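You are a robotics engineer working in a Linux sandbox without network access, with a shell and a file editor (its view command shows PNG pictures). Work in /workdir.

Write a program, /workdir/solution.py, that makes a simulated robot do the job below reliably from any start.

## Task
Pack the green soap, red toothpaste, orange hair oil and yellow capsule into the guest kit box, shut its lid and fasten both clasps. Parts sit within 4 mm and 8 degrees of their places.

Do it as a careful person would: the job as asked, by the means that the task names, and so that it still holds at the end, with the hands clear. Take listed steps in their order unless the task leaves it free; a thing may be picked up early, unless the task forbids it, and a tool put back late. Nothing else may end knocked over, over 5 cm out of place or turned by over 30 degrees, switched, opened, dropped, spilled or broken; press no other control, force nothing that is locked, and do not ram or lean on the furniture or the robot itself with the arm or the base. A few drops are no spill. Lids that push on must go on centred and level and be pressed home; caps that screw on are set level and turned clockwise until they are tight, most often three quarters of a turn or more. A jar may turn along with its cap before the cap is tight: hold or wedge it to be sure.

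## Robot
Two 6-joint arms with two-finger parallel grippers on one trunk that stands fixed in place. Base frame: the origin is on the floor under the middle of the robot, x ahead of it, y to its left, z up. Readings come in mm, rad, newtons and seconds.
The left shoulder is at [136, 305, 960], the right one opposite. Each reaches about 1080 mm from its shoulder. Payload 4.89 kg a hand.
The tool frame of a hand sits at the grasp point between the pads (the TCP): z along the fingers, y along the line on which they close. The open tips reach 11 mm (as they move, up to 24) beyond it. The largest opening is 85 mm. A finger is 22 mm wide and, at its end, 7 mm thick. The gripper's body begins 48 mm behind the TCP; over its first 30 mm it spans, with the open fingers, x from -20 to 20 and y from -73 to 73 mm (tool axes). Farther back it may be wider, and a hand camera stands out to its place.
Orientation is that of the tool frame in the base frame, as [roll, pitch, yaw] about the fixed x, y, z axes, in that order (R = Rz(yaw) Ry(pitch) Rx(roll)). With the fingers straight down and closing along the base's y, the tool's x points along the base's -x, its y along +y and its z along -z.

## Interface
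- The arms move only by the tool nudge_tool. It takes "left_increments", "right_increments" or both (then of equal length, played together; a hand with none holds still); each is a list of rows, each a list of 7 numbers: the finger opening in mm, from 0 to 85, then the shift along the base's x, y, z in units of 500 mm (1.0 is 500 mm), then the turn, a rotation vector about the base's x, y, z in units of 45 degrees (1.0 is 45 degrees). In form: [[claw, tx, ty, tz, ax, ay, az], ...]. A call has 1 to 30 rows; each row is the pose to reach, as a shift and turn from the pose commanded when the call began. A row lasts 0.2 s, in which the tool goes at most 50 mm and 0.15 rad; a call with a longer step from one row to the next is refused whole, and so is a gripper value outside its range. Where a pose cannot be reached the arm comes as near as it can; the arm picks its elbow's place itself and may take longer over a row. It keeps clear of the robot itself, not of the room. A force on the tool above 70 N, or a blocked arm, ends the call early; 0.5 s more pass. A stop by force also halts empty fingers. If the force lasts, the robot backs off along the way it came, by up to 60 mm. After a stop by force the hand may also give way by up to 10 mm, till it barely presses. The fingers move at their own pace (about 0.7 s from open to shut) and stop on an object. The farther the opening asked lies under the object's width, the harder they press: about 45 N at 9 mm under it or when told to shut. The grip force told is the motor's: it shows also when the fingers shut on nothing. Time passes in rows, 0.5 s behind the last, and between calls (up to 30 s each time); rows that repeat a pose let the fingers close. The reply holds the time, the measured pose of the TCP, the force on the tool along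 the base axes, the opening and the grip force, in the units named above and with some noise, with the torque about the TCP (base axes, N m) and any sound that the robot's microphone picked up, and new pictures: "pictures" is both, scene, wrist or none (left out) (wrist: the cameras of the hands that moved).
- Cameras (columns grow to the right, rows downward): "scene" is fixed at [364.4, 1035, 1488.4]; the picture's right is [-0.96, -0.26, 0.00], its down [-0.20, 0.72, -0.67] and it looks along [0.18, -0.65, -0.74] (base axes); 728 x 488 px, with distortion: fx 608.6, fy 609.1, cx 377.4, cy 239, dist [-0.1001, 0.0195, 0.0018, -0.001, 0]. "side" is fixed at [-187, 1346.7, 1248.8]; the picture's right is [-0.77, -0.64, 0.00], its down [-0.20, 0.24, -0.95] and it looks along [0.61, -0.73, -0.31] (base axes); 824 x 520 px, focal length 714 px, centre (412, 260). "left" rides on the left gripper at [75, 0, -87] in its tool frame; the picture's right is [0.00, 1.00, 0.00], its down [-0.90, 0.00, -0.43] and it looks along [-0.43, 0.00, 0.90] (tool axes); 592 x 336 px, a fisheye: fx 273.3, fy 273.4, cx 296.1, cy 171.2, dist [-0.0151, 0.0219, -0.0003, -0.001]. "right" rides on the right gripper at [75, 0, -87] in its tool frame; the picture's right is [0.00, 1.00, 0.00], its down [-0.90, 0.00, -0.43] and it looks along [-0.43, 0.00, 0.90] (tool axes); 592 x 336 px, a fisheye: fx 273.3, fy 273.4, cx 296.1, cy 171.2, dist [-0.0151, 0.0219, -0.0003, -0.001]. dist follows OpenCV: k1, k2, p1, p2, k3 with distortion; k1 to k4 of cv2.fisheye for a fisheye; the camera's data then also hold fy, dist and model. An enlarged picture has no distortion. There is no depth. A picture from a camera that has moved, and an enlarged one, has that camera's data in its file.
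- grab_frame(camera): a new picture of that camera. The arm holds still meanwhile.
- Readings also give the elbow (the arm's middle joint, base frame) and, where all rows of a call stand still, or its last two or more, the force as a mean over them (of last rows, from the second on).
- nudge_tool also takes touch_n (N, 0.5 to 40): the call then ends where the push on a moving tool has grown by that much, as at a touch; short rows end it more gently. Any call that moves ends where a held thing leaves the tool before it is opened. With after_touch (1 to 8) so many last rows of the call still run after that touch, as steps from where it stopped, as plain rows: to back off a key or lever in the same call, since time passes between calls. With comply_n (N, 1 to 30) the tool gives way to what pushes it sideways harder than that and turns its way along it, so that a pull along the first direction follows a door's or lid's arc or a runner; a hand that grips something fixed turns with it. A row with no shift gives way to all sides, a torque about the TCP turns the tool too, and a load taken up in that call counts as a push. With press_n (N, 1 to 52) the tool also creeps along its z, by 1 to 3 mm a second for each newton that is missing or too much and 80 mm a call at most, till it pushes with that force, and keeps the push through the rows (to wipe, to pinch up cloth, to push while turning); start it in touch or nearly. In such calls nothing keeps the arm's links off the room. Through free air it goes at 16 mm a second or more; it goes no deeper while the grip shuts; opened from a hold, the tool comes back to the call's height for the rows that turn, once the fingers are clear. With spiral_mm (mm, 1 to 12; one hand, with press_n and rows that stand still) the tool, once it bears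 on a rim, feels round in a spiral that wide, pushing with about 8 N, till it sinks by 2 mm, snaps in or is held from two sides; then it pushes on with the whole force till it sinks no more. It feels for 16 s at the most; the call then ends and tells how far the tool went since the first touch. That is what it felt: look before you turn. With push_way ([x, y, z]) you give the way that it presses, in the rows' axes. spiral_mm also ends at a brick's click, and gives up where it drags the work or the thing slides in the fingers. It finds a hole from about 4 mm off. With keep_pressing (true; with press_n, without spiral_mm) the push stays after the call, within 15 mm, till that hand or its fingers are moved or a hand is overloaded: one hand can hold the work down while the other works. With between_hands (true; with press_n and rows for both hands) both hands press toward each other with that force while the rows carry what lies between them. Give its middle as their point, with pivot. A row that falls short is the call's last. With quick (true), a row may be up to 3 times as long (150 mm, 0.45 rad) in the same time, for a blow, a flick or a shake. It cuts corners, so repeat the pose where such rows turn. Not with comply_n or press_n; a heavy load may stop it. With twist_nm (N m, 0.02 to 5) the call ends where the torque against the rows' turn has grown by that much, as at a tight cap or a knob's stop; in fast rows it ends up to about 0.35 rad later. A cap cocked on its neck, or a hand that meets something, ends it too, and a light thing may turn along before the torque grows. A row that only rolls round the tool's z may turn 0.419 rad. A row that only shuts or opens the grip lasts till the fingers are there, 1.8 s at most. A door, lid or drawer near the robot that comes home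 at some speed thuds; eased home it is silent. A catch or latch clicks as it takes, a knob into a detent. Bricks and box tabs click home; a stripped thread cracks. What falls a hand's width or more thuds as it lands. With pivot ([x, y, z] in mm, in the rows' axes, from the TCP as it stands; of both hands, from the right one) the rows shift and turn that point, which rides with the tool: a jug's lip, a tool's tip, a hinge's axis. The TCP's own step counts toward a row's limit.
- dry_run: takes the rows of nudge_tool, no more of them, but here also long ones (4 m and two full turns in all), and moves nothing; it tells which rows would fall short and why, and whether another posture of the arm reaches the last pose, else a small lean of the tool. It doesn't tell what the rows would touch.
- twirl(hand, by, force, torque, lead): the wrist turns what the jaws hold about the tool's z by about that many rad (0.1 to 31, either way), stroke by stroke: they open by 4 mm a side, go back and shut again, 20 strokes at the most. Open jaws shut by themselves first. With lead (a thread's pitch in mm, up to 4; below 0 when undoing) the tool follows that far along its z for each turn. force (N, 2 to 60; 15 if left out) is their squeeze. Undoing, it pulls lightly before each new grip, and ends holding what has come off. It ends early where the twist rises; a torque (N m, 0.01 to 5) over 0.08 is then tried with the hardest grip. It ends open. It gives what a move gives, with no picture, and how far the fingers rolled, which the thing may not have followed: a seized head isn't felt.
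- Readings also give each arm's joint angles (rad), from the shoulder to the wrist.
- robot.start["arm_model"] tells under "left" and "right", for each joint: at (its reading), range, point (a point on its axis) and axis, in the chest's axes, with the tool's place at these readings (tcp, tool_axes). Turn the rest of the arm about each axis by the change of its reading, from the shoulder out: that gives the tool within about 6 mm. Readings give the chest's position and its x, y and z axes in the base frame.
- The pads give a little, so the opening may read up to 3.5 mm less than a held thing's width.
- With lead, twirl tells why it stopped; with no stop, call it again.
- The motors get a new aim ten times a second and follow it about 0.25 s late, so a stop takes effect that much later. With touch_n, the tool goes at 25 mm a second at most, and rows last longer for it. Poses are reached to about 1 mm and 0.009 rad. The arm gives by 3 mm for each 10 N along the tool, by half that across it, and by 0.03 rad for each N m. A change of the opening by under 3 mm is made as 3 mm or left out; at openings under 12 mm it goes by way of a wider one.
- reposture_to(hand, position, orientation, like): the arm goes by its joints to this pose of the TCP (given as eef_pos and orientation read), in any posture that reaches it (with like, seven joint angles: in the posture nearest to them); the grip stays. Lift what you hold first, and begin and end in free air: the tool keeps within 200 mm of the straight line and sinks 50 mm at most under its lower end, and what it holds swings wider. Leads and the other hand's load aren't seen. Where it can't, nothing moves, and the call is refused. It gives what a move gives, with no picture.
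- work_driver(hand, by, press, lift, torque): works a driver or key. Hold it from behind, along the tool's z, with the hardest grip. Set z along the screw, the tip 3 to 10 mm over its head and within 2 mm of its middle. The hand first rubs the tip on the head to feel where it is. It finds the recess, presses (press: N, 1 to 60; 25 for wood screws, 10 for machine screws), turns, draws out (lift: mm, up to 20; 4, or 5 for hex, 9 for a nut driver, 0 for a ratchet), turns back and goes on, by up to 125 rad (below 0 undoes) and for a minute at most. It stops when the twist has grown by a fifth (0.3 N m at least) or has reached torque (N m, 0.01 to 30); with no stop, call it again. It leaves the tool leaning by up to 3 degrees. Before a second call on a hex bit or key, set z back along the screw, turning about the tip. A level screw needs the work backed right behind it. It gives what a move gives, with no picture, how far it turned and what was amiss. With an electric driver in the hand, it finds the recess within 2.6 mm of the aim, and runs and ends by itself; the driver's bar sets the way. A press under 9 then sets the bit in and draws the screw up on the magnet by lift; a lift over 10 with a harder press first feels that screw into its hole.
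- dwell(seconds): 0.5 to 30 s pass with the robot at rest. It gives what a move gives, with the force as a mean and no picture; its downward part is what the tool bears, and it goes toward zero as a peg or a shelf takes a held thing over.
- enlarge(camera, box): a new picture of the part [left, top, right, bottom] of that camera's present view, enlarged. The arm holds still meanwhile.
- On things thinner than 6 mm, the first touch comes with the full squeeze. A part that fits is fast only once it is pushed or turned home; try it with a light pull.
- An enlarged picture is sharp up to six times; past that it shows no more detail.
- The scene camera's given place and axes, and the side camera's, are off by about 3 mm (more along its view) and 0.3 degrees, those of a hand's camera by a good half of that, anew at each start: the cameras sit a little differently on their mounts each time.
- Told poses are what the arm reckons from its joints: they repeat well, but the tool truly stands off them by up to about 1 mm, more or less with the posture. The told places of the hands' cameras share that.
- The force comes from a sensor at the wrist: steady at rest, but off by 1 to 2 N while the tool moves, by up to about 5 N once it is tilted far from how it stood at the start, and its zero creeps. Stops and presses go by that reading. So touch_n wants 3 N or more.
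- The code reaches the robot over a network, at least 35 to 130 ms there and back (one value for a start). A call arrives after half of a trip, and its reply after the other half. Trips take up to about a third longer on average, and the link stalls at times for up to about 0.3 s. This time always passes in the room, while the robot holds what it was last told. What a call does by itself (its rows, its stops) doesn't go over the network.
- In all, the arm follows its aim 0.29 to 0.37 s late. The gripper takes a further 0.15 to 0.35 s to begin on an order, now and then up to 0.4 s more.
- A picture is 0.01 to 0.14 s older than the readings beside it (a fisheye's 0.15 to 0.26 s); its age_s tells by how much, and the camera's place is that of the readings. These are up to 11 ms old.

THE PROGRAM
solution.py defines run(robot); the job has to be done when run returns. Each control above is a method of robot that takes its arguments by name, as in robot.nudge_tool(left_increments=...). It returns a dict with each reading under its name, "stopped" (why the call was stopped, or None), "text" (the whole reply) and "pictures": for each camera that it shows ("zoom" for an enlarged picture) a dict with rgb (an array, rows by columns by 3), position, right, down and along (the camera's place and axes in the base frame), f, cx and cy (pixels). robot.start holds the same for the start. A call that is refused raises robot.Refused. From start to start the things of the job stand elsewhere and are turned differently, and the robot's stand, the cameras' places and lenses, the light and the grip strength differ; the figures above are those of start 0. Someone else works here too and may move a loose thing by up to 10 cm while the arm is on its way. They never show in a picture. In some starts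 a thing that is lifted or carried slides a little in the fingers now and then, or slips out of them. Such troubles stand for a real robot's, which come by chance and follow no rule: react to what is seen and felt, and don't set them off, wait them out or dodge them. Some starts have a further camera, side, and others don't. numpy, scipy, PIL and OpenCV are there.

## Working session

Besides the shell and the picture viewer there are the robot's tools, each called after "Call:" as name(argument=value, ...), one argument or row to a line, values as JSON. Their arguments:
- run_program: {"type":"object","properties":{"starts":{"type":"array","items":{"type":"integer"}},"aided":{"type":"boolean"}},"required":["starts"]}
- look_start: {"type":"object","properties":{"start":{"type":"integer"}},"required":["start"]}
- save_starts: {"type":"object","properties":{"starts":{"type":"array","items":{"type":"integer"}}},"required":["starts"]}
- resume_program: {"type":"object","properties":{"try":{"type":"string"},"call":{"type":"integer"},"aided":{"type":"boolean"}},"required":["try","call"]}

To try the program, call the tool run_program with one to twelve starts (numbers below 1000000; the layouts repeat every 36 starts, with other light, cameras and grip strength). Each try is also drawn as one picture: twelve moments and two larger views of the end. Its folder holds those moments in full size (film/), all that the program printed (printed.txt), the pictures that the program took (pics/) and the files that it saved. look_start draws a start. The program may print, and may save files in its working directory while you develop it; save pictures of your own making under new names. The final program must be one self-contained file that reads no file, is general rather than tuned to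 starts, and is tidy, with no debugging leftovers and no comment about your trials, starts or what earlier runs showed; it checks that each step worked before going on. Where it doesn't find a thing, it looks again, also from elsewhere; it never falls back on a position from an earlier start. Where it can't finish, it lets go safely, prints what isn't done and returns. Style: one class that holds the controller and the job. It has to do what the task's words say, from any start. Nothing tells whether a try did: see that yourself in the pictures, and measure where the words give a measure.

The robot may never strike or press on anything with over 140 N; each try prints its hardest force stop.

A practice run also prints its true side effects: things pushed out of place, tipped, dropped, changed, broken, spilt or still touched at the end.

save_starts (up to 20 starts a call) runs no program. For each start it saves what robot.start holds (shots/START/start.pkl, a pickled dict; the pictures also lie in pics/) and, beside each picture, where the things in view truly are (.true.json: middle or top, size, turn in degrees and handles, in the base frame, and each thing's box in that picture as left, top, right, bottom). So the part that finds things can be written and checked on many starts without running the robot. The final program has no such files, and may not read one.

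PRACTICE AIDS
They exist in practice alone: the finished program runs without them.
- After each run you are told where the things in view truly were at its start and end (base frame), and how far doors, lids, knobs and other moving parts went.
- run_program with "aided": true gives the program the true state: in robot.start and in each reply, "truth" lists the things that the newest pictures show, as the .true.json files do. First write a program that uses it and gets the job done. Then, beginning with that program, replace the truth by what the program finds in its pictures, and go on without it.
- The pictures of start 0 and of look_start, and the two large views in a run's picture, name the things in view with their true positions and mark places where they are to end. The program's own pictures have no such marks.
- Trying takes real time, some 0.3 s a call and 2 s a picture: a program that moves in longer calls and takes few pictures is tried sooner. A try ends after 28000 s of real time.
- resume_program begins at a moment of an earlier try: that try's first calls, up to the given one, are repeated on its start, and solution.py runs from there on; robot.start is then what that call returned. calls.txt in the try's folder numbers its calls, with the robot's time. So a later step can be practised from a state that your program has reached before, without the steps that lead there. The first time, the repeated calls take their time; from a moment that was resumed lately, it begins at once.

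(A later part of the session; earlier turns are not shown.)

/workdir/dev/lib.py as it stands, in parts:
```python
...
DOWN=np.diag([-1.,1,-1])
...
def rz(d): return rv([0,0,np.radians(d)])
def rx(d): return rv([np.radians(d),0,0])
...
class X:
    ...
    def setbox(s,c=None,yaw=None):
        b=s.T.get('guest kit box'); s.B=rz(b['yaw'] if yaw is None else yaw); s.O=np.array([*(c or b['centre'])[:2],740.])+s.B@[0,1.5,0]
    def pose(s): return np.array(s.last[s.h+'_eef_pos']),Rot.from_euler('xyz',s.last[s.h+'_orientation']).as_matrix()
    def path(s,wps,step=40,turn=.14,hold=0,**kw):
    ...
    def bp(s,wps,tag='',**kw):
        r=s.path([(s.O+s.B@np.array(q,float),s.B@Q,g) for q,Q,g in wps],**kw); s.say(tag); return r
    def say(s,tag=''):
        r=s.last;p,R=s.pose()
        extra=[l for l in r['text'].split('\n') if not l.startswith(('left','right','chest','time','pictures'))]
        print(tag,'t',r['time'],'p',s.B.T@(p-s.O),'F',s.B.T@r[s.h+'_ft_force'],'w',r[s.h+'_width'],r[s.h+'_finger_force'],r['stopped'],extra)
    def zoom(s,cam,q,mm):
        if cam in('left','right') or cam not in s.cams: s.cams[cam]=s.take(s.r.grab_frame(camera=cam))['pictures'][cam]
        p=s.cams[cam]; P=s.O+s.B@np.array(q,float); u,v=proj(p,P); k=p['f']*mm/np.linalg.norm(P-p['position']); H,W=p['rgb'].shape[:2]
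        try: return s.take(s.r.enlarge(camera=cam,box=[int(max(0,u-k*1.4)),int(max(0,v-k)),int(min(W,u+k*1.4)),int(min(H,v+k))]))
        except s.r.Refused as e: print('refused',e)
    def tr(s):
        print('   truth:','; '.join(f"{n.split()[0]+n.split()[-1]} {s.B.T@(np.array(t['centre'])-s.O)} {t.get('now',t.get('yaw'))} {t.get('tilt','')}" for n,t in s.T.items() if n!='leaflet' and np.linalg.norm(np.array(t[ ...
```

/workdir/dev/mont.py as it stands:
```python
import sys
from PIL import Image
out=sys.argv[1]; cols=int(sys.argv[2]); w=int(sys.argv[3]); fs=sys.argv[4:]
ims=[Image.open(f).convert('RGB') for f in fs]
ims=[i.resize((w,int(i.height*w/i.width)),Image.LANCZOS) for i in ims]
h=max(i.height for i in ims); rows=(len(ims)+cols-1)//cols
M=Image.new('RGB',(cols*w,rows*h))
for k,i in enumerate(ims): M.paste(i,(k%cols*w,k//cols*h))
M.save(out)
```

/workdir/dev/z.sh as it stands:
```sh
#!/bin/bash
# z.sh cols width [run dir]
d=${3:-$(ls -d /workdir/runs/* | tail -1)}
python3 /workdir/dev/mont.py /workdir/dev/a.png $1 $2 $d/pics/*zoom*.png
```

Call:
run_program(
  starts=[34],
  aided=true,
)

```text
start 34: the program ran to its end; ended at 23 s after 16 calls; force stops 0; side effects: none; picture: runs/007_start34/film.png
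truly, at the start (base frame, mm): guest kit box middle [669.0, 155.0, 756.0], turned -99.0 degrees; red toothpaste carton middle [907.0, 247.0, 749.0], turned -4.0 degrees; green wrapped soap middle [845.0, 403.0, 748.0], turned -81.0 degrees; yellow coffee capsule middle [638.0, -29.0, 753.0], turned 32.0 degrees; orange hair oil bottle middle [557.0, 33.0, 748.0], turned -173.0 degrees; guest box lid middle [671.0, 155.0, 780.0], turned to -0.0 degrees (shut 0.0, open 170.0); leaflet middle [904.0, -50.0, 873.0], turned -134.0 degrees
truly, at the end (base frame, mm): guest kit box middle [683.0, 156.0, 756.0], turned -93.0 degrees; red toothpaste carton middle [907.0, 247.0, 749.0], turned -4.0 degrees; green wrapped soap middle [845.0, 403.0, 748.0], turned -81.0 degrees; yellow coffee capsule middle [638.0, -29.0, 753.0], turned 32.0 degrees; orange hair oil bottle middle [557.0, 33.0, 748.0], turned -173.0 degrees; right clasp middle [628.0, 117.0, 768.0], turned to 25.2 degrees (shut 0.0, open 95.0); left clasp middle [628.0, 201.0, 780.0], turned to 95.0 degrees (shut 0.0, open 95.0); guest box lid middle [685.0, 156.0, 780.0], turned to -0.0 degrees (shut 0.0, open 170.0); leaflet middle [904.0, -50.0, 873.0], turned -134.0 degrees
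truly, parts that move: guest box lid turns from 0 (shut) to 170 (open) degrees: -0 at the start, -0 to -0 on the way, -0 at the end; right clasp turns from 0 (shut) to 95 (open) degrees: 68.1 at the start, 25.1 to 68.1 on the way, 25.2 at the end; left clasp turns from 0 (shut) to 95 (open) degrees: 95 at the start, 95 to 95 on the way, 95 at the end
 t 3.7 p [ -0.23  -0.02 129.7 ] F [-0.21  0.07  0.3 ] w 0.0 32.0 None []
 t 4.9 p [ 0.09 -0.17 72.4 ] F [ 0.11 -0.08  0.4 ] w 0.0 32.5 None []
lidtouch t 7.6 p [ 0.08 -0.07 65.4 ] F [0.15 0.33 0.5 ] w 0.0 33.1 stopped in row 10 (left hand): the force on the tool changed by as much as was asked; the commanded pose now lies on the row's line, as far along as the tool got ["stopped in row 10 (left hand): the force on the tool changed by as much as was asked; the commanded pose now lies on the row's line, as far along as the tool got"]
 t 9.0 p [ 42.15 -59.22  79.9 ] F [0.13 0.43 0.3 ] w 0.0 31.7 None []
wipe t 12.9 p [ 42.13 -59.12  60.4 ] F [0.4  0.06 0.4 ] w 0.0 32.2 None []
   truth: guestbox [-0.16 -0.51 16.  ] -98.0 0; guestlid [-0.31  0.48 40.  ] -0.0 ; rightclasp [ 42.29 -57.57  35.  ] 68.1 ; leftclasp [-41.72 -57.72  40.  ] 95.0 
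wipe t 15.0 p [ 41.72 -59.69  54.  ] F [ 0.03 -0.81  0.7 ] w 0.0 32.1 None []
   truth: guestbox [-0.31  0.48 16.  ] -98.0 0; guestlid [-0.63  2.45 40.  ] -0.0 ; rightclasp [ 42.5  -52.48  29.  ] 32.6 ; leftclasp [-40.89 -56.57  40.  ] 95.0 
wipe t 17.2 p [ 41.91 -59.66  48.1 ] F [0.  0.  0.1] w 0.0 31.8 None []
   truth: guestbox [-0.63  2.45 16.  ] -97.0 0; guestlid [-0.94  4.43 40.  ] -0.0 ; rightclasp [ 42.86 -48.37  28.  ] 25.7 ; leftclasp [-41.04 -55.59  40.  ] 95.0 
wipe t 19.5 p [ 41.98 -60.05  39.9 ] F [0.2  0.03 0.1 ] w 0.0 32.2 None []
   truth: guestbox [-1.1   5.41 16.  ] -96.0 0; guestlid [-1.41  7.39 40.  ] -0.0 ; rightclasp [ 43.38 -45.25  28.  ] 25.1 ; leftclasp [-40.37 -53.45  40.  ] 95.0 
push t 21.9 p [ 41.67 -51.7   39.5 ] F [ 0.54 -0.22 -0.2 ] w 0.0 32.9 None []
   truth: guestbox [-3.18 12.17 16.  ] -93.0 0; guestlid [-3.49 14.15 40.  ] -0.0 ; rightclasp [ 43.95 -36.05  28.  ] 25.2 ; leftclasp [-39.02 -49.19  40.  ] 95.0 
 t 23.2 p [ 42.47 -70.2  100.2 ] F [ 0.05  0.31 -0.1 ] w 0.0 32.2 None []
   truth: guestbox [-3.18 12.17 16.  ] -93.0 0; guestlid [-3.49 14.15 40.  ] -0.0 ; rightclasp [ 43.95 -36.05  28.  ] 25.2 ; leftclasp [-39.02 -49.19  40.  ] 95.0
```

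```bash
cd /workdir; dev/z.sh 3 520
```

```text
(no output)
```

View /workdir/dev/a.png

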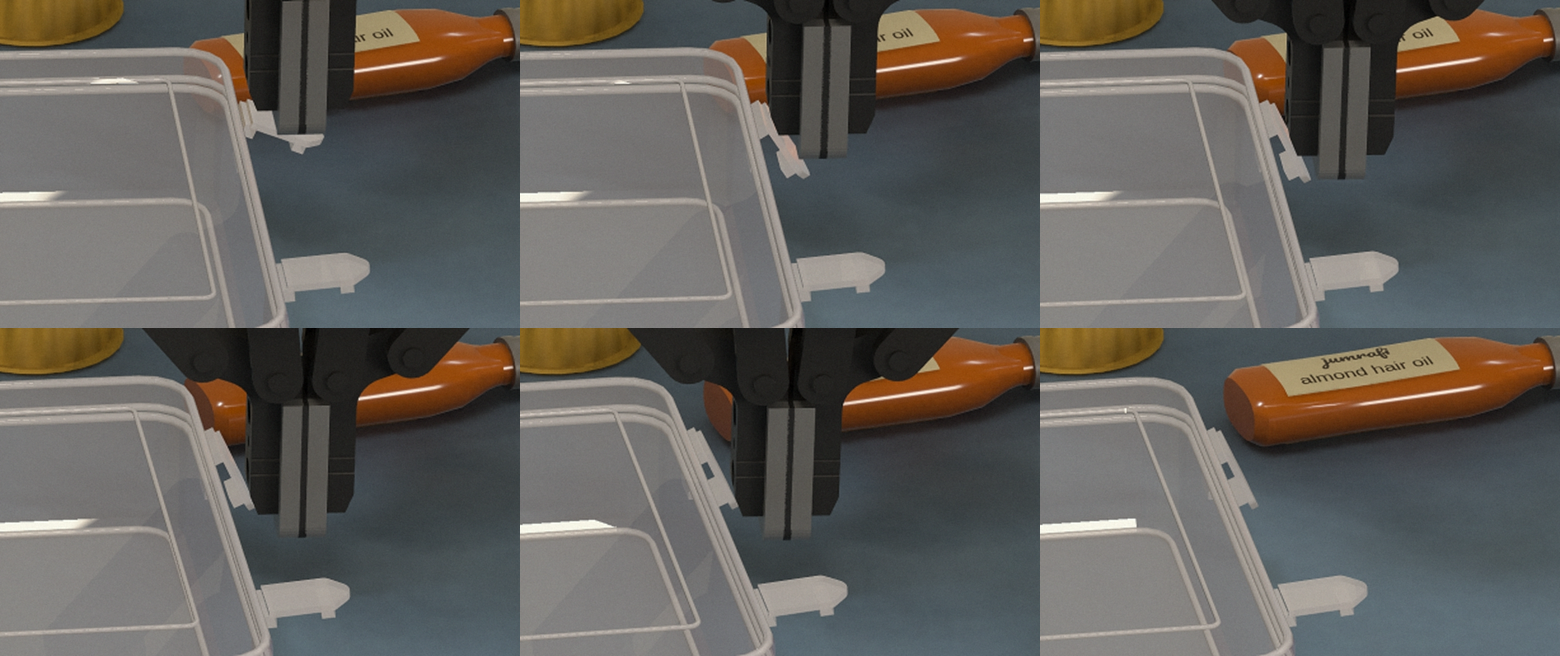

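```bash
cd /workdir
sed -i "s/,r\['stopped'\],extra)/,[e[:70] for e in extra])/" dev/lib.py
cat >> dev/lib.py <<'E'
def ext(w): return np.sqrt(57.5**2-(w/2-5.5)**2)-33
H=np.array([0,47.5,32.])
def lid(p,a): return H+rx(-a)@(np.array(p,float)-H)
E
cat > dev/e3.py <<'E'
def run(robot):
  x=X(robot,'left'); x.setbox()
  R=rx(20)@DOWN
  for cx,N in ((42,15),(-42,30)):
    def A(y,z,w): return (np.array([cx,y,z])-R@[0,w/2,ext(w)],R,w)
    x.bp([A(4,110,69)],hold=2); x.bp([A(4,70,69)]); x.bp([A(4,46,69)],'down',step=3);x.zoom('side',(20,-35,35),50); x.tr()
    x.bp([A(4,36,69)],'touch',step=1,touch_n=4)
    p,_=x.pose(); z=p[2]-740+(R@[0,69/2,ext(69)])[2]; print('z',z)
    x.bp([A(4,z-.3*N,69)],'press',step=1,hold=2); x.zoom('side',(20,-35,35),50); x.tr()
    w0=69
    for w in (65,61,57):
        d=x.B@(A(4,0,w)[0]-A(4,0,w0)[0]); p,Q=x.pose(); w0=w
        x.path([(p+d,Q,w)],step=1,hold=3); x.say(f'w{w}'); print(x.last['left_moment']); x.zoom('side',(20,-35,35),50); x.tr()
    x.bp([A(4,z,70)],hold=2); x.bp([A(4,110,70)]); x.zoom('side',(20,-35,35),50); x.tr(); x.setbox()
E
cat dev/lib.py dev/e3.py > solution.py
```

```text
(no output)
```

Call:
run_program(
  starts=[34],
  aided=true,
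)

```text
start 34: the program ran to its end; ended at 40 s after 32 calls; force stops 0; side effects: none; picture: runs/008_start34/film.png
truly, at the start (base frame, mm): guest kit box middle [669.0, 155.0, 756.0], turned -99.0 degrees; red toothpaste carton middle [907.0, 247.0, 749.0], turned -4.0 degrees; green wrapped soap middle [845.0, 403.0, 748.0], turned -81.0 degrees; yellow coffee capsule middle [638.0, -29.0, 753.0], turned 32.0 degrees; orange hair oil bottle middle [557.0, 33.0, 748.0], turned -173.0 degrees; guest box lid middle [671.0, 155.0, 780.0], turned to -0.0 degrees (shut 0.0, open 170.0); leaflet middle [904.0, -50.0, 873.0], turned -134.0 degrees
truly, at the end (base frame, mm): guest kit box middle [672.0, 155.0, 756.0], turned -98.0 degrees; red toothpaste carton middle [907.0, 247.0, 749.0], turned -4.0 degrees; green wrapped soap middle [845.0, 403.0, 748.0], turned -81.0 degrees; yellow coffee capsule middle [638.0, -29.0, 753.0], turned 32.0 degrees; orange hair oil bottle middle [557.0, 33.0, 748.0], turned -173.0 degrees; left clasp middle [630.0, 203.0, 766.0], turned to -0.0 degrees (shut 0.0, open 95.0); guest box lid middle [674.0, 155.0, 780.0], turned to -0.0 degrees (shut 0.0, open 170.0); right clasp middle [619.0, 120.0, 766.0], turned to -0.0 degrees (shut 0.0, open 95.0); leaflet middle [904.0, -50.0, 873.0], turned -134.0 degrees
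truly, parts that move: guest box lid turns from 0 (shut) to 170 (open) degrees: -0 at the start, -0 to -0 on the way, -0 at the end; right clasp turns from 0 (shut) to 95 (open) degrees: 37.3 at the start, -0 to 37.3 on the way, -0 at the end; left clasp turns from 0 (shut) to 95 (open) degrees: 95 at the start, -0 to 95 on the way, -0 at the end
1  40.  ] 95.0 
w57 t 17.4 p [ 41.94 -28.47  50.5 ] F [ 0.84 -0.17 -0.4 ] w 57.1 0.1 []
[0.09, -0.04, 0.04]
   truth: guestbox [-0.31  0.48 16.  ] -98.0 0; guestlid [-0.63  2.45 40.  ] -0.0 ; rightclasp [ 42.7  -47.38  26.  ] -0.0 ; leftclasp [-40.73 -57.56  40.  ] 95.0 
 t 18.8 p [ 41.82 -34.77  44.6 ] F [0.33 0.46 0.1 ] w 70.3 0.1 []
 t 19.9 p [ 42.07 -34.42 113.1 ] F [ 0.41 -0.04 -0.6 ] w 70.3 0.0 []
   truth: guestbox [-0.16 -0.51 16.  ] -98.0 0; guestlid [-0.47  1.46 40.  ] -0.0 ; rightclasp [ 42.7  -47.38  26.  ] -0.0 ; leftclasp [-40.73 -57.56  40.  ] 95.0 
 t 21.6 p [-41.57 -34.1  113.4 ] F [ 0.69  0.1  -0.6 ] w 70.3 0.0 []
 t 22.5 p [-42.6  -33.94  74.4 ] F [ 0.42 -0.14  0.  ] w 70.3 0.0 []
down t 25.0 p [-41.67 -34.12  49.5 ] F [0.4  0.06 0.  ] w 70.3 0.2 []
   truth: guestbox [ 0.  -1.5 16. ] -98.0 0; guestlid [-0.28  0.48 40.  ] -0.0 ; rightclasp [ 42.04 -49.11  26.  ] -0.0 ; leftclasp [-41.84 -55.85  30.  ] 38.0 
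touch t 27.7 p [-41.77 -34.13  43.7 ] F [ 0.34 -0.26  1.3 ] w 70.3 0.2 ['stopped in row 10 (left hand): the force on the tool changed by as muc']
z 39.85260627028177
press t 30.8 p [-41.52 -32.99  42.8 ] F [ 2.39 -1.18 17.1 ] w 70.0 7.1 []
   truth: guestbox [-0.14 -0.51 16.  ] -98.0 0; guestlid [-0.28  0.48 40.  ] -0.0 ; rightclasp [ 42.04 -49.11  26.  ] -0.0 ; leftclasp [-41.98 -54.86  30.  ] 36.8 
w65 t 33.0 p [-41.76 -32.01  44.7 ] F [ 0.15 -0.38  3.  ] w 66.0 1.1 ['heard: click', 'stopped in row 6 (left hand): the held thing left the tool; the comman']
[0.02, -0.03, -0.01]
   truth: guestbox [-0.14 -0.51 16.  ] -98.0 0; guestlid [-0.42  1.47 40.  ] -0.0 ; rightclasp [ 41.9  -48.12  26.  ] -0.0 ; leftclasp [-41.83 -48.78  26.  ] -0.0 
w61 t 35.4 p [-41.77 -30.5   46.8 ] F [ 0.34 -0.26  3.3 ] w 61.1 1.9 []
[0.01, -0.15, 0.01]
   truth: guestbox [-0.14 -0.51 16.  ] -98.0 0; guestlid [-0.42  1.47 40.  ] -0.0 ; rightclasp [ 41.9  -48.12  26.  ] -0.0 ; leftclasp [-41.83 -48.78  26.  ] -0.0 
w57 t 37.4 p [-41.78 -28.28  49.1 ] F [ 0.18 -1.29  5.1 ] w 55.1 4.3 []
[-0.01, -0.14, 0.0]
   truth: guestbox [-0.56  2.46 16.  ] -98.0 0; guestlid [-0.7   3.45 40.  ] -0.0 ; rightclasp [ 41.62 -46.14  26.  ] -0.0 ; leftclasp [-42.24 -45.81  26.  ] -0.0 
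 t 38.7 p [-41.74 -34.33  43.3 ] F [0.58 1.6  4.5 ] w 71.0 2.6 []
 t 39.8 p [-41.94 -35.77 110.9 ] F [ 0.2   0.03 -0.5 ] w 70.3 0.1 []
   truth: guestbox [-0.28  0.48 16.  ] -98.0 0; guestlid [-0.56  2.46 40.  ] -0.0 ; rightclasp [ 41.76 -47.13  26.  ] -0.0 ; leftclasp [-41.97 -47.79  26.  ] -0.0
```

```bash
cd /workdir; dev/z.sh 4 420
```

```text
(no output)
```

View /workdir/dev/a.png

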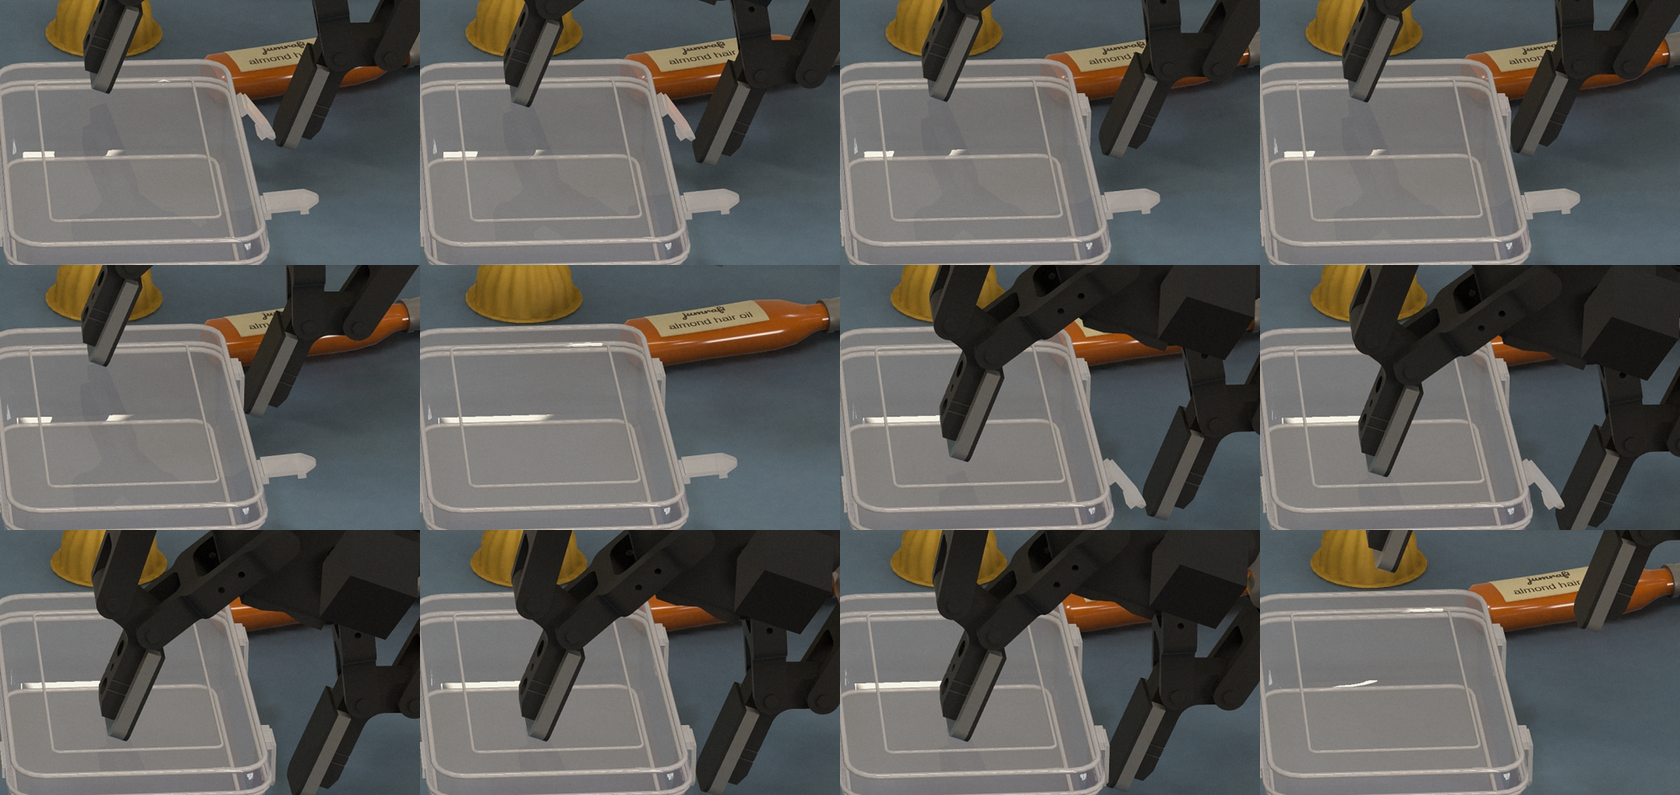

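```bash
cd /workdir; head -16 runs/008_start34/printed.txt | cut -c1-200
cat > dev/e4.py <<'E'
def run(robot):
    x=X(robot,'left'); x.setbox()
    P=np.array([42,-48,37.]); off=np.array([0,-14,2.])
    def at(a,t):
        Q=rx(-t)@rz(90)@DOWN
        return lid(P,a)+rx(-t)@off-Q[:,2]*20,Q
    x.bp([((42,-62,130),at(0,0)[1],30)],hold=2); x.bp([(*at(0,0),30)],step=15)
    x.bp([(*at(0,0),11)],'grip',hold=4)
    x.bp([(*at(a,a*.4),None) for a in range(4,61,4)],'60'); x.zoom('side',(0,0,70),90); x.tr()
    x.bp([(*at(60,24),30)],'rel',hold=4)
    R=at(0,0)[1]; p=at(60,24)[0]
    x.bp([(p+[0,-25,30],R,30),((0,-50,p[2]+30),R,10),((0,-45,125),R,10)],hold=1)
    def push(a): return lid((0,-30,32),a)+[0,-11,24]
    x.bp([(push(a),R,None) for a in range(45,90,5)]+[((0,y,128),R,None) for y in range(36,85,6)]); x.zoom('side',(0,20,70),90); x.tr()
    x.bp([(push(a),R,None) for a in range(125,141,5)]); x.zoom('side',(0,20,70),90); x.tr()
    x.bp([((0,30,170),R,None)]); x.zoom('left',(0,10,30),80); x.tr(); x.setbox()
    def item(n,h,wo,wg,place,zt,wr):
        t=x.T[n]; c=x.B.T@(np.array(t['centre'])-x.O); yaw=t['yaw']-np.degrees(np.arctan2(x.B[1,0],x.B[0,0]))
        if 'capsule' in n: yaw=0
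        if 'bottle' not in n: yaw=(yaw+90)%180-90
        Q=rz(yaw)@DOWN; z=h+ext(wg); D=rz(place[2])@DOWN
        x.bp([((*c[:2],170),Q,wo)]); x.bp([((*c[:2],z),Q,wo)],step=25); x.bp([((*c[:2],z),Q,wg)],'grip '+n,hold=5)
        x.bp([((*c[:2],170),Q,None),((*place[:2],170),D,None),((*place[:2],80),D,None)],'over'); x.zoom('left',(*place[:2],55),70); x.tr()
        x.bp([((*place[:2],z+zt),D,None)],'down',step=5,touch_n=4); x.zoom('side',(0,0,40),60); x.tr()
        p,Q=x.pose(); x.path([(p,Q,wr)],hold=4); x.path([(p+[0,0,50],Q,None)],step=10); x.zoom('left',(0,0,20),70); x.tr(); x.setbox()
    def up(): p,Q=x.pose(); x.path([((*p[:2],910),Q,None)])
    item('red toothpaste carton',8,45,19,(-8,-15,0),2,28)
    x.bp([((-8,14,80),R,50)],hold=2); x.bp([((-8,14,30),R,None)],step=15); x.bp([((-8,-9.9,30),R,None)],'push',step=3); x.bp([((-8,-5,32),R,None),((-8,0,100),R,None)]); x.zoom('left',(0,0,20),70); x.tr(); x.setbox(); up()
    item('green wrapped soap',4,65,39,(-25,8,0),2,46); up()
    item('yellow coffee capsule',4,68,40,(45,17,45),2,49); up()
    item('orange hair oil bottle',4,50,25,(-17,-4,0),18,33); up()
E
cat dev/lib.py dev/e4.py > solution.py
```

```text
 t 3.7 p [ 41.69 -34.59 113.3 ] F [0.36 0.26 0.2 ] w 69.3 0.1 []
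 t 4.6 p [ 42.26 -33.69  74.5 ] F [0.17 0.23 0.4 ] w 69.3 0.0 []
down t 7.1 p [ 42.29 -33.88  49.9 ] F [0.04 0.41 0.8 ] w 69.3 0.1 []
   truth: guestbox [ 0.  -1.5 16. ] -99.0 0; guestlid [-0.31  0.48 40.  ] -0.0 ; rightclasp [ 41.98 -55.6   30.  ] 37.3 ; leftclasp [-41.56 -58.71  40.  ] 95.0 
touch t 9.5 p [ 42.12 -34.11  44.4 ] F [ 0.51 -0.02  1.2 ] w 69.3 0.0 ['stopped in row 9 (left hand): the force on the tool changed by as much']
z 40.5526062702817
press t 11.6 p [ 41.99 -33.93  43.5 ] F [ 0.12 -1.4   7.5 ] w 70.0 2.7 []
   truth: guestbox [ 0.  -1.5 16. ] -99.0 0; guestlid [-0.31  0.48 40.  ] -0.0 ; rightclasp [ 41.82 -54.61  29.  ] 35.1 ; leftclasp [-41.56 -58.71  40.  ] 95.0 
w65 t 13.6 p [ 42.14 -31.68  47.3 ] F [ 0.46  0.28 -0.3 ] w 65.3 0.1 ['heard: click', 'stopped in row 3 (left hand): the held thing left the tool; the comman']
[0.05, 0.01, 0.02]
   truth: guestbox [ 0.  -1.5 16. ] -99.0 0; guestlid [-0.16 -0.51 40.  ] -0.0 ; rightclasp [ 42.03 -49.52  26.  ] -0.0 ; leftclasp [-41.56 -58.71  40.  ] 95.0 
w61 t 15.5 p [ 42.1  -30.17  48.8 ] F [ 0.07  0.21 -0.4 ] w 61.1 0.0 []
[0.0, 0.01, 0.0]
   truth: guestbox [ 0.  -1.5 16. ] -99.0 0; guestlid [-0.16 -0.51 40.  ] -0.0 ; rightclasp [ 42.03 -49.52  26.  ] -0.0 ; leftclasp [-41.56 -58.71  40.  ] 95.0 
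w57 t 17.4 p [ 41.94 -28.47  50.5 ] F [ 0.84 -0.17 -0.4 ] w 57.1 0.1 []
[0.09, -0.04, 0.04]
```

Call:
run_program(
  starts=[2],
  aided=true,
)

```text
start 2: the program ran to its end; ended at 93 s after 72 calls; force stops 1, the hardest at 70 N; side effects: none; picture: runs/009_start2/film.png
truly, at the start (base frame, mm): guest kit box middle [682.0, 122.0, 756.0], turned 25.0 degrees; red toothpaste carton middle [791.0, 248.0, 749.0], turned -112.0 degrees; green wrapped soap middle [873.0, 154.0, 748.0], turned 47.0 degrees; yellow coffee capsule middle [554.0, -78.0, 753.0], turned 50.0 degrees; orange hair oil bottle middle [517.0, 24.0, 748.0], turned -19.0 degrees; guest box lid middle [682.0, 123.0, 780.0], turned to -0.0 degrees (shut 0.0, open 170.0); leaflet middle [939.0, -71.0, 873.0], turned -135.0 degrees
truly, at the end (base frame, mm): guest kit box middle [608.0, 120.0, 756.0], turned 33.0 degrees; red toothpaste carton middle [603.0, 154.0, 769.0], turned -152.0 degrees; green wrapped soap middle [586.0, 117.0, 752.0], turned 43.0 degrees; yellow coffee capsule middle [554.0, -78.0, 753.0], turned 50.0 degrees; orange hair oil bottle middle [596.0, 107.0, 768.0], turned 34.0 degrees; guest box lid middle [559.0, 194.0, 798.0], turned to 137.9 degrees (shut 0.0, open 170.0); left clasp middle [500.0, 207.0, 837.0], turned to 94.9 degrees (shut 0.0, open 95.0); right clasp middle [573.0, 249.0, 842.0], turned to 59.7 degrees (shut 0.0, open 95.0); leaflet middle [939.0, -71.0, 873.0], turned -135.0 degrees
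truly, parts that move: guest box lid turns from 0 (shut) to 170 (open) degrees: -0 at the start, -0 to 137.9 on the way, 137.9 at the end; right clasp turns from 0 (shut) to 95 (open) degrees: 60.2 at the start, 59.7 to 60.2 on the way, 59.7 at the end; left clasp turns from 0 (shut) to 95 (open) degrees: 95 at the start, 94.9 to 95 on the way, 94.9 at the end
 66.  ] 125.7 
   truth: guestbox [-0.48 -0.17 66.  ] 26.0 0; redcarton [ -8.15 -30.8   64.  ] -154.0 0; greensoap [-23.08   8.16  62.  ] 20.0 0
 t 66.4 p [-157.55 -106.45  169.  ] F [21.51 18.33 -2.5 ] w 67.5 0.2 ['heard: thud, thud']
 t 67.2 p [-158.22 -107.36  168.5 ] F [22.49 18.96 -2.2 ] w 67.5 0.0 []
grip yellow coffee capsule t 68.7 p [-158.4  -107.27  168.3 ] F [23.03 18.47 -1.9 ] w 39.7 0.0 []
over t 69.5 p [-158.31 -107.31  168.3 ] F [23.34 18.21 -1.6 ] w 39.7 0.1 []
   truth: guestbox [-64.95   9.04  16.  ] 34.0 0; redcarton [-54.96  38.66  29.  ] -153.0 86; greensoap [-86.04  15.99  12.  ] 43.0 0; guestlid [-77.45  97.47  58.  ] 137.5 
down t 70.8 p [-157.1  -107.34  167.8 ] F [1.85 2.66 1.3 ] w 39.7 0.0 ['stopped in row 3 (left hand): the force on the tool changed by as much']
   truth: guestbox [-64.95   9.04  16.  ] 34.0 0; redcarton [-54.96  38.66  29.  ] -153.0 86; greensoap [-86.04  15.99  12.  ] 43.0 0; guestlid [-77.45  97.47  58.  ] 137.5 
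   truth: guestbox [-64.95   9.04  16.  ] 34.0 0; redcarton [-54.96  38.66  29.  ] -153.0 86; greensoap [-86.04  15.99  12.  ] 43.0 0; guestlid [-77.45  97.47  58.  ] 137.5 
 t 78.5 p [-114.04  -52.19  170.5 ] F [0.81 0.3  0.3 ] w 48.9 0.1 ['stops so far: 1, the hardest at 70 N', 'stopped in row 6 (left hand): the force on the tool passed its limit a']
 t 80.4 p [-129.    -26.79   29.2 ] F [-0.36 -0.36  0.7 ] w 48.9 0.1 ['stops so far: 1, the hardest at 70 N']
grip orange hair oil bottle t 82.2 p [-128.63  -26.79   28.  ] F [-0.14 -0.39  0.6 ] w 27.3 17.4 ['stops so far: 1, the hardest at 70 N']
over t 85.7 p [-17.05  -4.6   79.5 ] F [-0.36 -0.36  0.8 ] w 27.3 17.4 ['stops so far: 1, the hardest at 70 N']
   truth: guestbox [ 0.  -1.5 16. ] 34.0 0; redcarton [14.02 26.44 29.  ] -153.0 86; greensoap [-19.92   8.32  12.  ] 43.0 0; orangebottle [-16.66  -4.74  60.  ] 34.0 0; guestlid [-0.07 87.81 58.  ] 137.5 
down t 88.1 p [-17.15  -3.68  47.9 ] F [-0.5  -0.03  1.6 ] w 27.3 17.5 ['stops so far: 1, the hardest at 70 N', 'stopped in row 7 (left hand): the force on the tool changed by as much']
   truth: guestbox [-0.27 -0.11 16.  ] 34.0 0; redcarton [14.04 30.04 29.  ] -153.0 86; greensoap [-20.19   9.7   12.  ] 43.0 0; orangebottle [-17.49  -4.18  28.  ] 34.0 1; guestlid [ 0.49 88.64 58.  ] 137.7 
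   truth: guestbox [ 0.02  2.11 16.  ] 33.0 0; redcarton [14.89 33.09 29.  ] -152.0 82; greensoap [-19.9   11.92  12.  ] 43.0 0; orangebottle [-17.2   -1.96  28.  ] 34.0 0; guestlid [ 0.78 90.85 58.  ] 137.9
```

```bash
cd /workdir; dev/z.sh 5 380; head -32 runs/009*/printed.txt | sed 's/rightclasp[^;]*\] //;s/leftclasp[^;]*\] //;s/guestlid[^;]*\] //' | cut -c1-220
```

```text
 t 4.1 p [ 41.76 -61.25 130.1 ] F [-0.53 -0.42  0.5 ] w 29.7 0.0 []
 t 5.7 p [ 41.94 -62.76  58.6 ] F [-0.94 -0.12  0.8 ] w 29.7 0.0 []
grip t 7.4 p [ 42.26 -61.59  59.7 ] F [-0.61 -0.6   3.4 ] w 12.7 16.8 []
60 t 11.0 p [ 42.59   0.16 142.8 ] F [-1.3 -1.6 -0.6] w 12.7 16.2 []
   truth: guestbox [ 0.  -1.5 16. ] 25.0 0; 59.3 ; 60.2 ; 95.0 
rel t 12.7 p [ 41.47   0.13 143.1 ] F [-1.34 -1.69  0.  ] w 30.0 0.1 []
 t 14.9 p [ -0.02 -45.08 124.3 ] F [ 0.05 -0.13  0.4 ] w 10.0 0.0 []
 t 19.2 p [ -0.24  84.35 128.3 ] F [-0.76 -0.2   0.5 ] w 10.0 0.0 []
   truth: guestbox [-1.33 14.57 16.  ] 25.0 0; 110.3 
 t 20.7 p [ -0.16  95.89 105.4 ] F [ 0.24 -0.44  0.9 ] w 10.0 0.1 []
   truth: guestbox [-1.33 14.57 16.  ] 25.0 0; 125.3 
 t 22.0 p [  0.08  30.13 170.3 ] F [-0.4   0.08  0.2 ] w 10.0 0.1 []
   truth: guestbox [-1.33 14.57 16.  ] 25.0 0; 125.4 
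 t 23.9 p [153.84  49.9  170.  ] F [-0.66 -0.47  0.9 ] w 45.1 0.1 []
 t 25.8 p [153.28  50.6   32.3 ] F [0.53 0.19 0.5 ] w 45.1 0.1 []
grip red toothpaste carton t 27.6 p [153.28  50.6   32.7 ] F [-0.08 -0.18  0.5 ] w 20.8 3.3 []
over t 30.8 p [ -8.08 -15.28  79.8 ] F [-0.33  0.48  0.8 ] w 20.8 3.5 []
   truth: guestbox [ 0.  -1.5 16. ] 25.0 0; redcarton [ -7.67 -15.58  54.  ] -155.0 0; 125.4 
down t 33.7 p [ -7.81 -15.18  38.1 ] F [-0.08 -0.4   0.6 ] w 20.8 3.4 ['stopped in row 10 (left hand): the force on the tool changed by as muc']
   truth: guestbox [ 0.  -1.5 16. ] 25.0 0; redcarton [ -8.57 -15.16  15.  ] -155.0 0; 125.4 
   truth: guestbox [ 0.  -1.5 16. ] 25.0 0; redcarton [ -9.   -16.06  13.  ] -155.0 0; 125.4 
 t 41.0 p [-8.13 14.43 80.6 ] F [-0.43 -0.68  0.4 ] w 49.7 0.1 []
 t 42.5 p [-7.27 14.14 29.8 ] F [-0.11 -0.72  0.7 ] w 49.7 0.0 []
push t 45.0 p [ -8.26 -10.45  30.1 ] F [-0.54  0.03  0.8 ] w 49.7 0.0 []
 t 46.2 p [-7.83  0.17 99.5 ] F [-0.08 -0.4  -0.1 ] w 49.7 0.0 []
   truth: guestbox [-0.42 -2.41 16.  ] 25.0 0; redcarton [ -8.57 -31.71  13.  ] -155.0 0; 125.5 
 t 49.8 p [188.17 -68.61 171.1 ] F [-0.44 -0.24  0.6 ] w 65.6 0.0 []
 t 51.6 p [188.74 -68.33  25.6 ] F [-0.49 -0.1   0.8 ] w 65.6 0.0 []
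grip green wrapped soap t 53.5 p [188.24 -67.98  27.2 ] F [-0.44 -0.24  0.8 ] w 44.8 17.5 []
over t 56.6 p [-25.08   7.66  81.4 ] F [-0.22 -0.01  1.4 ] w 39.2 0.1 ['heard: thud', 'stopped in row 13 (left hand): the held thing left the tool; the comma']
   truth: guestbox [-0.42 -2.41 16.  ] 25.0 0; redcarton [ -8.57 -31.71  13.  ] -155.0 0; greensoap [-23.02   5.92  14.  ] 19.0 5; 125.7 
down t 59.5 p [-24.63   7.45  40.  ] F [ 0.01 -0.22  2.  ] w 39.7 0.2 ['stopped in row 11 (left hand): the force on the tool changed by as muc']
```

View /workdir/dev/a.png

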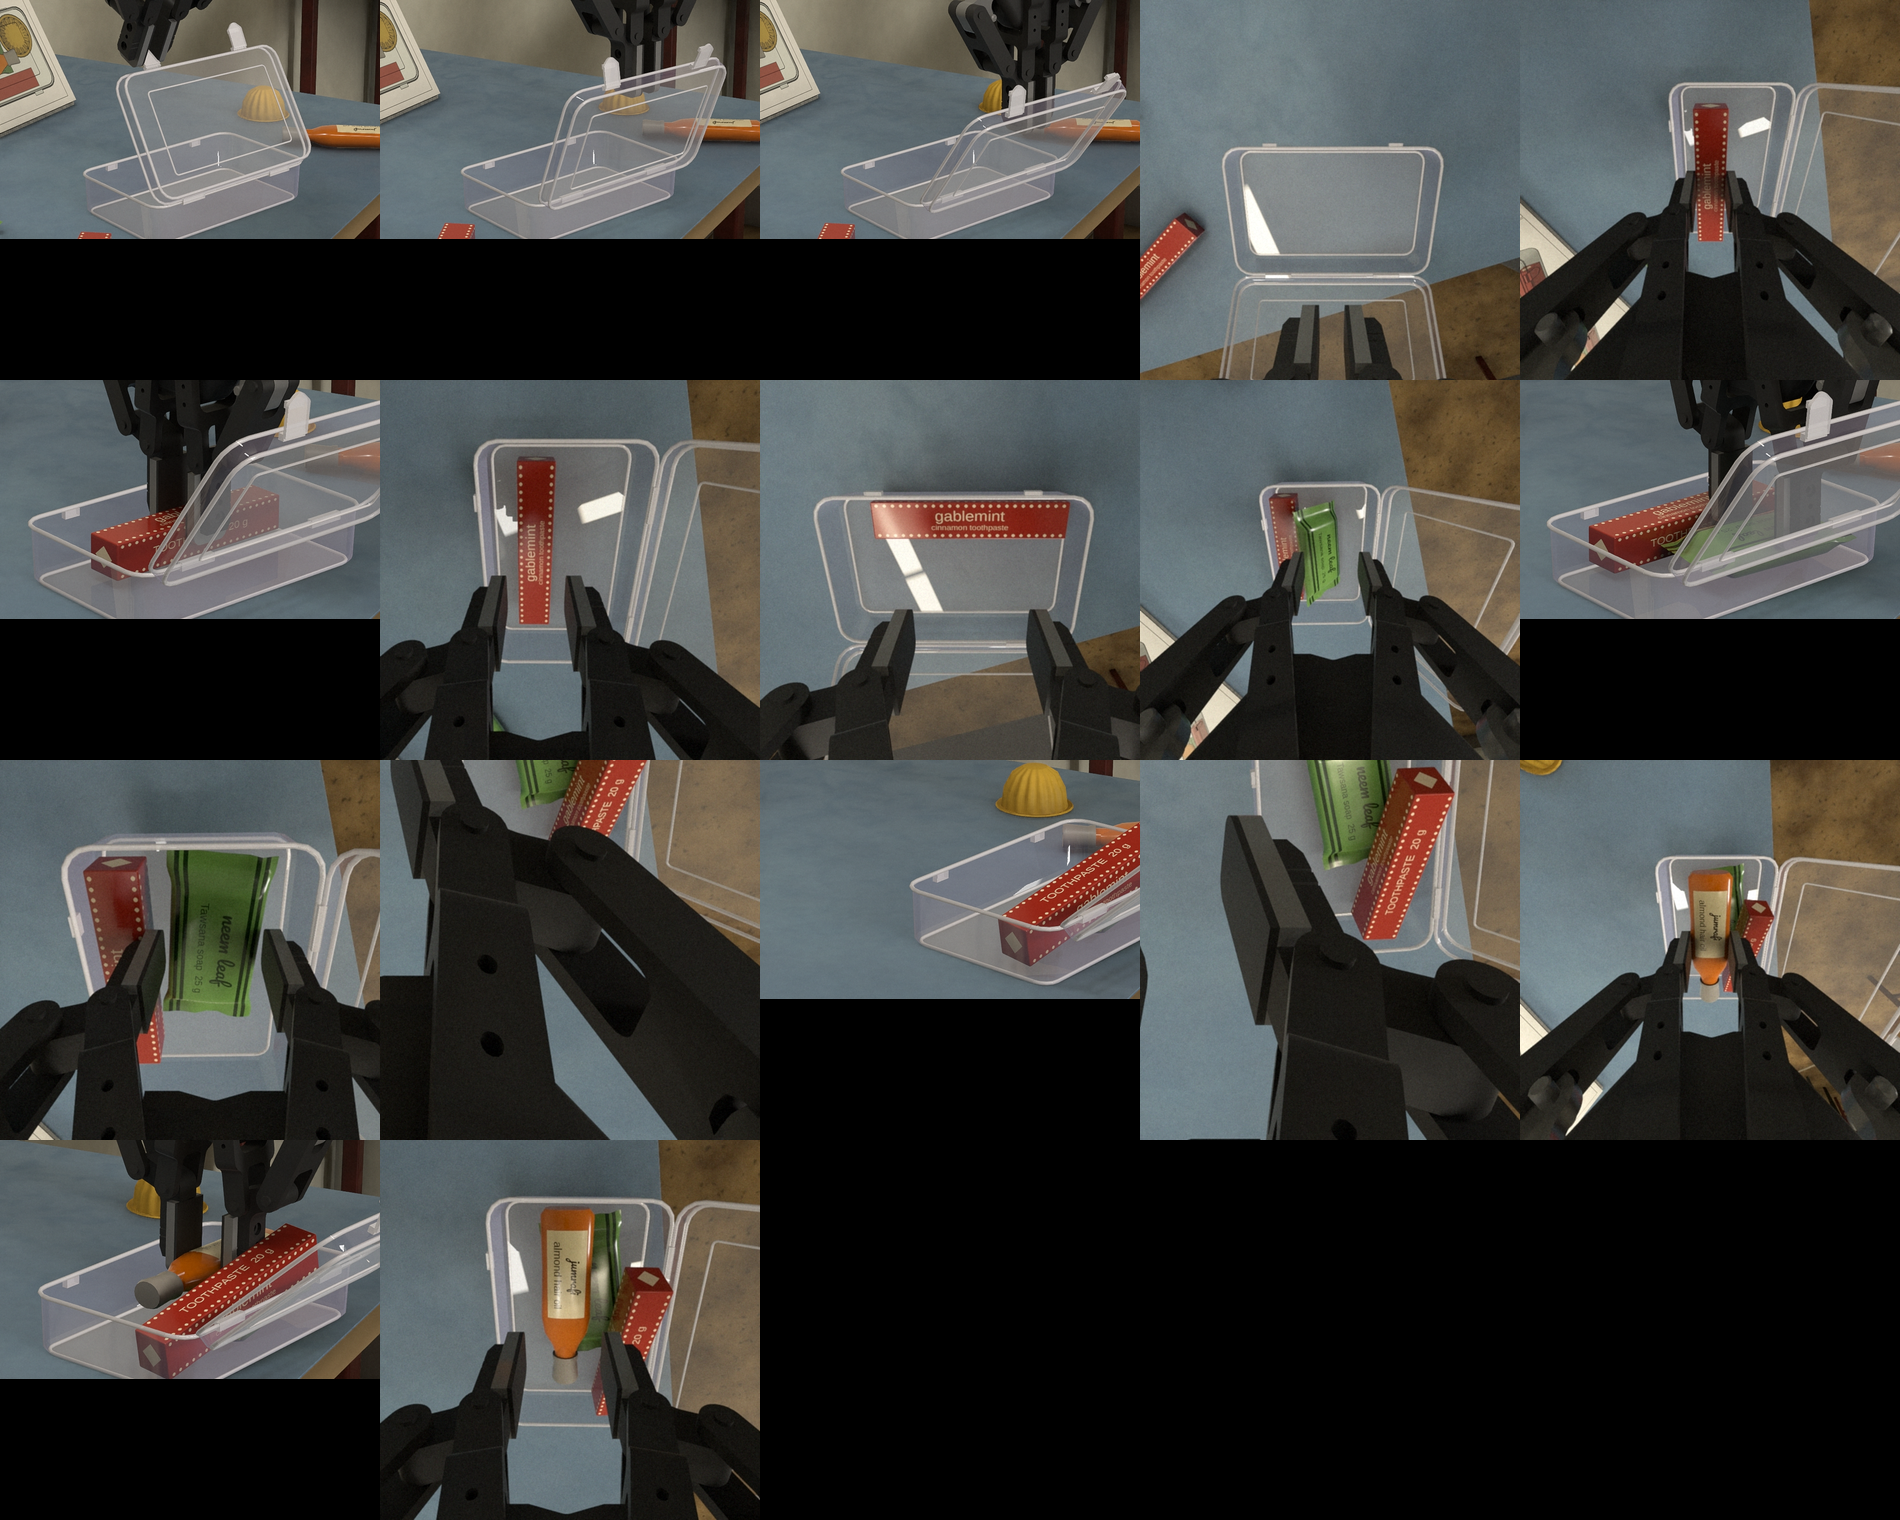

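```bash
cd /workdir
cat > dev/e4.py <<'E'
def run(robot):
    y=X(robot,'right'); p,Q=y.pose(); y.path([((*p[:2],1120),Q,None),((440,-420,1120),Q,None)])
    x=X(robot,'left'); x.setbox()
    def swing(cx,a0,a1,c0,t0,t1):
        P=np.array([cx,-48,37.]); e=np.radians(c0-90+a0); d=np.array([0,-np.cos(e),np.sin(e)])
        Q0=rx(-t0)@rz(90)@DOWN
        off=(d*16+Q0[:,2]*4 if e<.6 else d*9)-Q0[:,2]*24.5
        def at(f):
            T=rx(-(t1-t0)*f); return lid(P,a0+(a1-a0)*f)+T@off,T@Q0
        p,Q=at(0)
        x.bp([((*p[:2],190),Q,30)],hold=2); x.bp([(p,Q,30)],step=20)
        x.bp([(p,Q,11)],'grip',hold=4)
        x.bp([(*at(f),None) for f in np.linspace(0,1,15)],'swung'); x.zoom('side',(0,20,70),90); x.tr()
        p,Q=at(1); x.bp([(p,Q,30)],hold=4); x.bp([((*p[:2],190),Q,30)]); x.setbox()
    swing(42,0,65,95,-5,5); swing(-42,65,130,95,0,10)
    def item(n,h,wo,wg,place,zt,wr):
        t=x.T[n]; c=x.B.T@(np.array(t['centre'])-x.O); yaw=t['yaw']-np.degrees(np.arctan2(x.B[1,0],x.B[0,0]))
        if 'capsule' in n: yaw=0
        if 'bottle' not in n: yaw=(yaw+90)%180-90
        Q=rz(yaw)@DOWN; z=h+ext(wg); D=rz(place[2])@DOWN
        x.bp([((*c[:2],170),Q,wo)]); x.bp([((*c[:2],z),Q,wo)],step=25); x.bp([((*c[:2],z),Q,wg)],'grip '+n,hold=5)
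        x.bp([((*c[:2],z+45),Q,None),((place[0],-30,z+45),D,None),((*place[:2],z+45),D,None)],'over',step=20); x.zoom('left',(*place[:2],55),40); x.tr()
        x.bp([((*place[:2],z+zt),D,None)],'down',step=5,touch_n=4); x.zoom('side',(0,0,40),50); x.tr()
        p,Q=x.pose(); x.path([(p,Q,wr)],hold=4); x.path([(p+[0,0,50],Q,None)],step=10); x.zoom('left',(0,0,20),60); x.tr(); x.setbox()
    def up(): p,Q=x.pose(); x.path([((*p[:2],910),Q,None)])
    item('yellow coffee capsule',5,68,38,(33,5,45),3.5,50)
    R=rz(45)@DOWN; d=np.array([.7071,.7071,0]); c=np.array([45,17,24+8.])
    x.bp([(c-d*55+[0,0,50],R,22)],hold=3); x.bp([(c-d*55,R,None)],step=15)
    for k in (35,30,28): x.bp([(c-d*k,R,None)],f'push{k}',step=3); x.zoom('left',(45,17,20),40); x.tr()
    x.bp([(c-d*33,R,None)]); up()
    item('green wrapped soap',3,65,40,(-25,4,0),3.5,49); up()
    item('red toothpaste carton',12,45,18,(-8,-31.4,0),20.5,30); up()
    item('orange hair oil bottle',4.5,50,24,(-17.5,-4,0),19.5,33); up()
    swing(-42,130,65,40,10,0); swing(42,65,0,40,5,-5)
E
sed -i 's/^    def bp(s,wps,tag=.., *\*\*kw):/&/; s/; s.say(tag); return r/; tag and s.say(tag); return r/; s/{s.B.T@(np.array(t\[.centre.\])-s.O)} {t.get/{(s.B.T@(np.array(t["centre"])-s.O)).round(1) if "size" in t else ""} {t.get/' dev/lib.py; python3 --version
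python3 - <<'E'
s=open('/workdir/dev/lib.py').read().replace('t["centre"]',"t['centre']").replace('"size" in t else ""',"'size' in t else ''"); open('/workdir/dev/lib.py','w').write(s)
E
cat dev/lib.py dev/e4.py > solution.py; python3 -m py_compile solution.py
```

```text
Python 3.13.15
```

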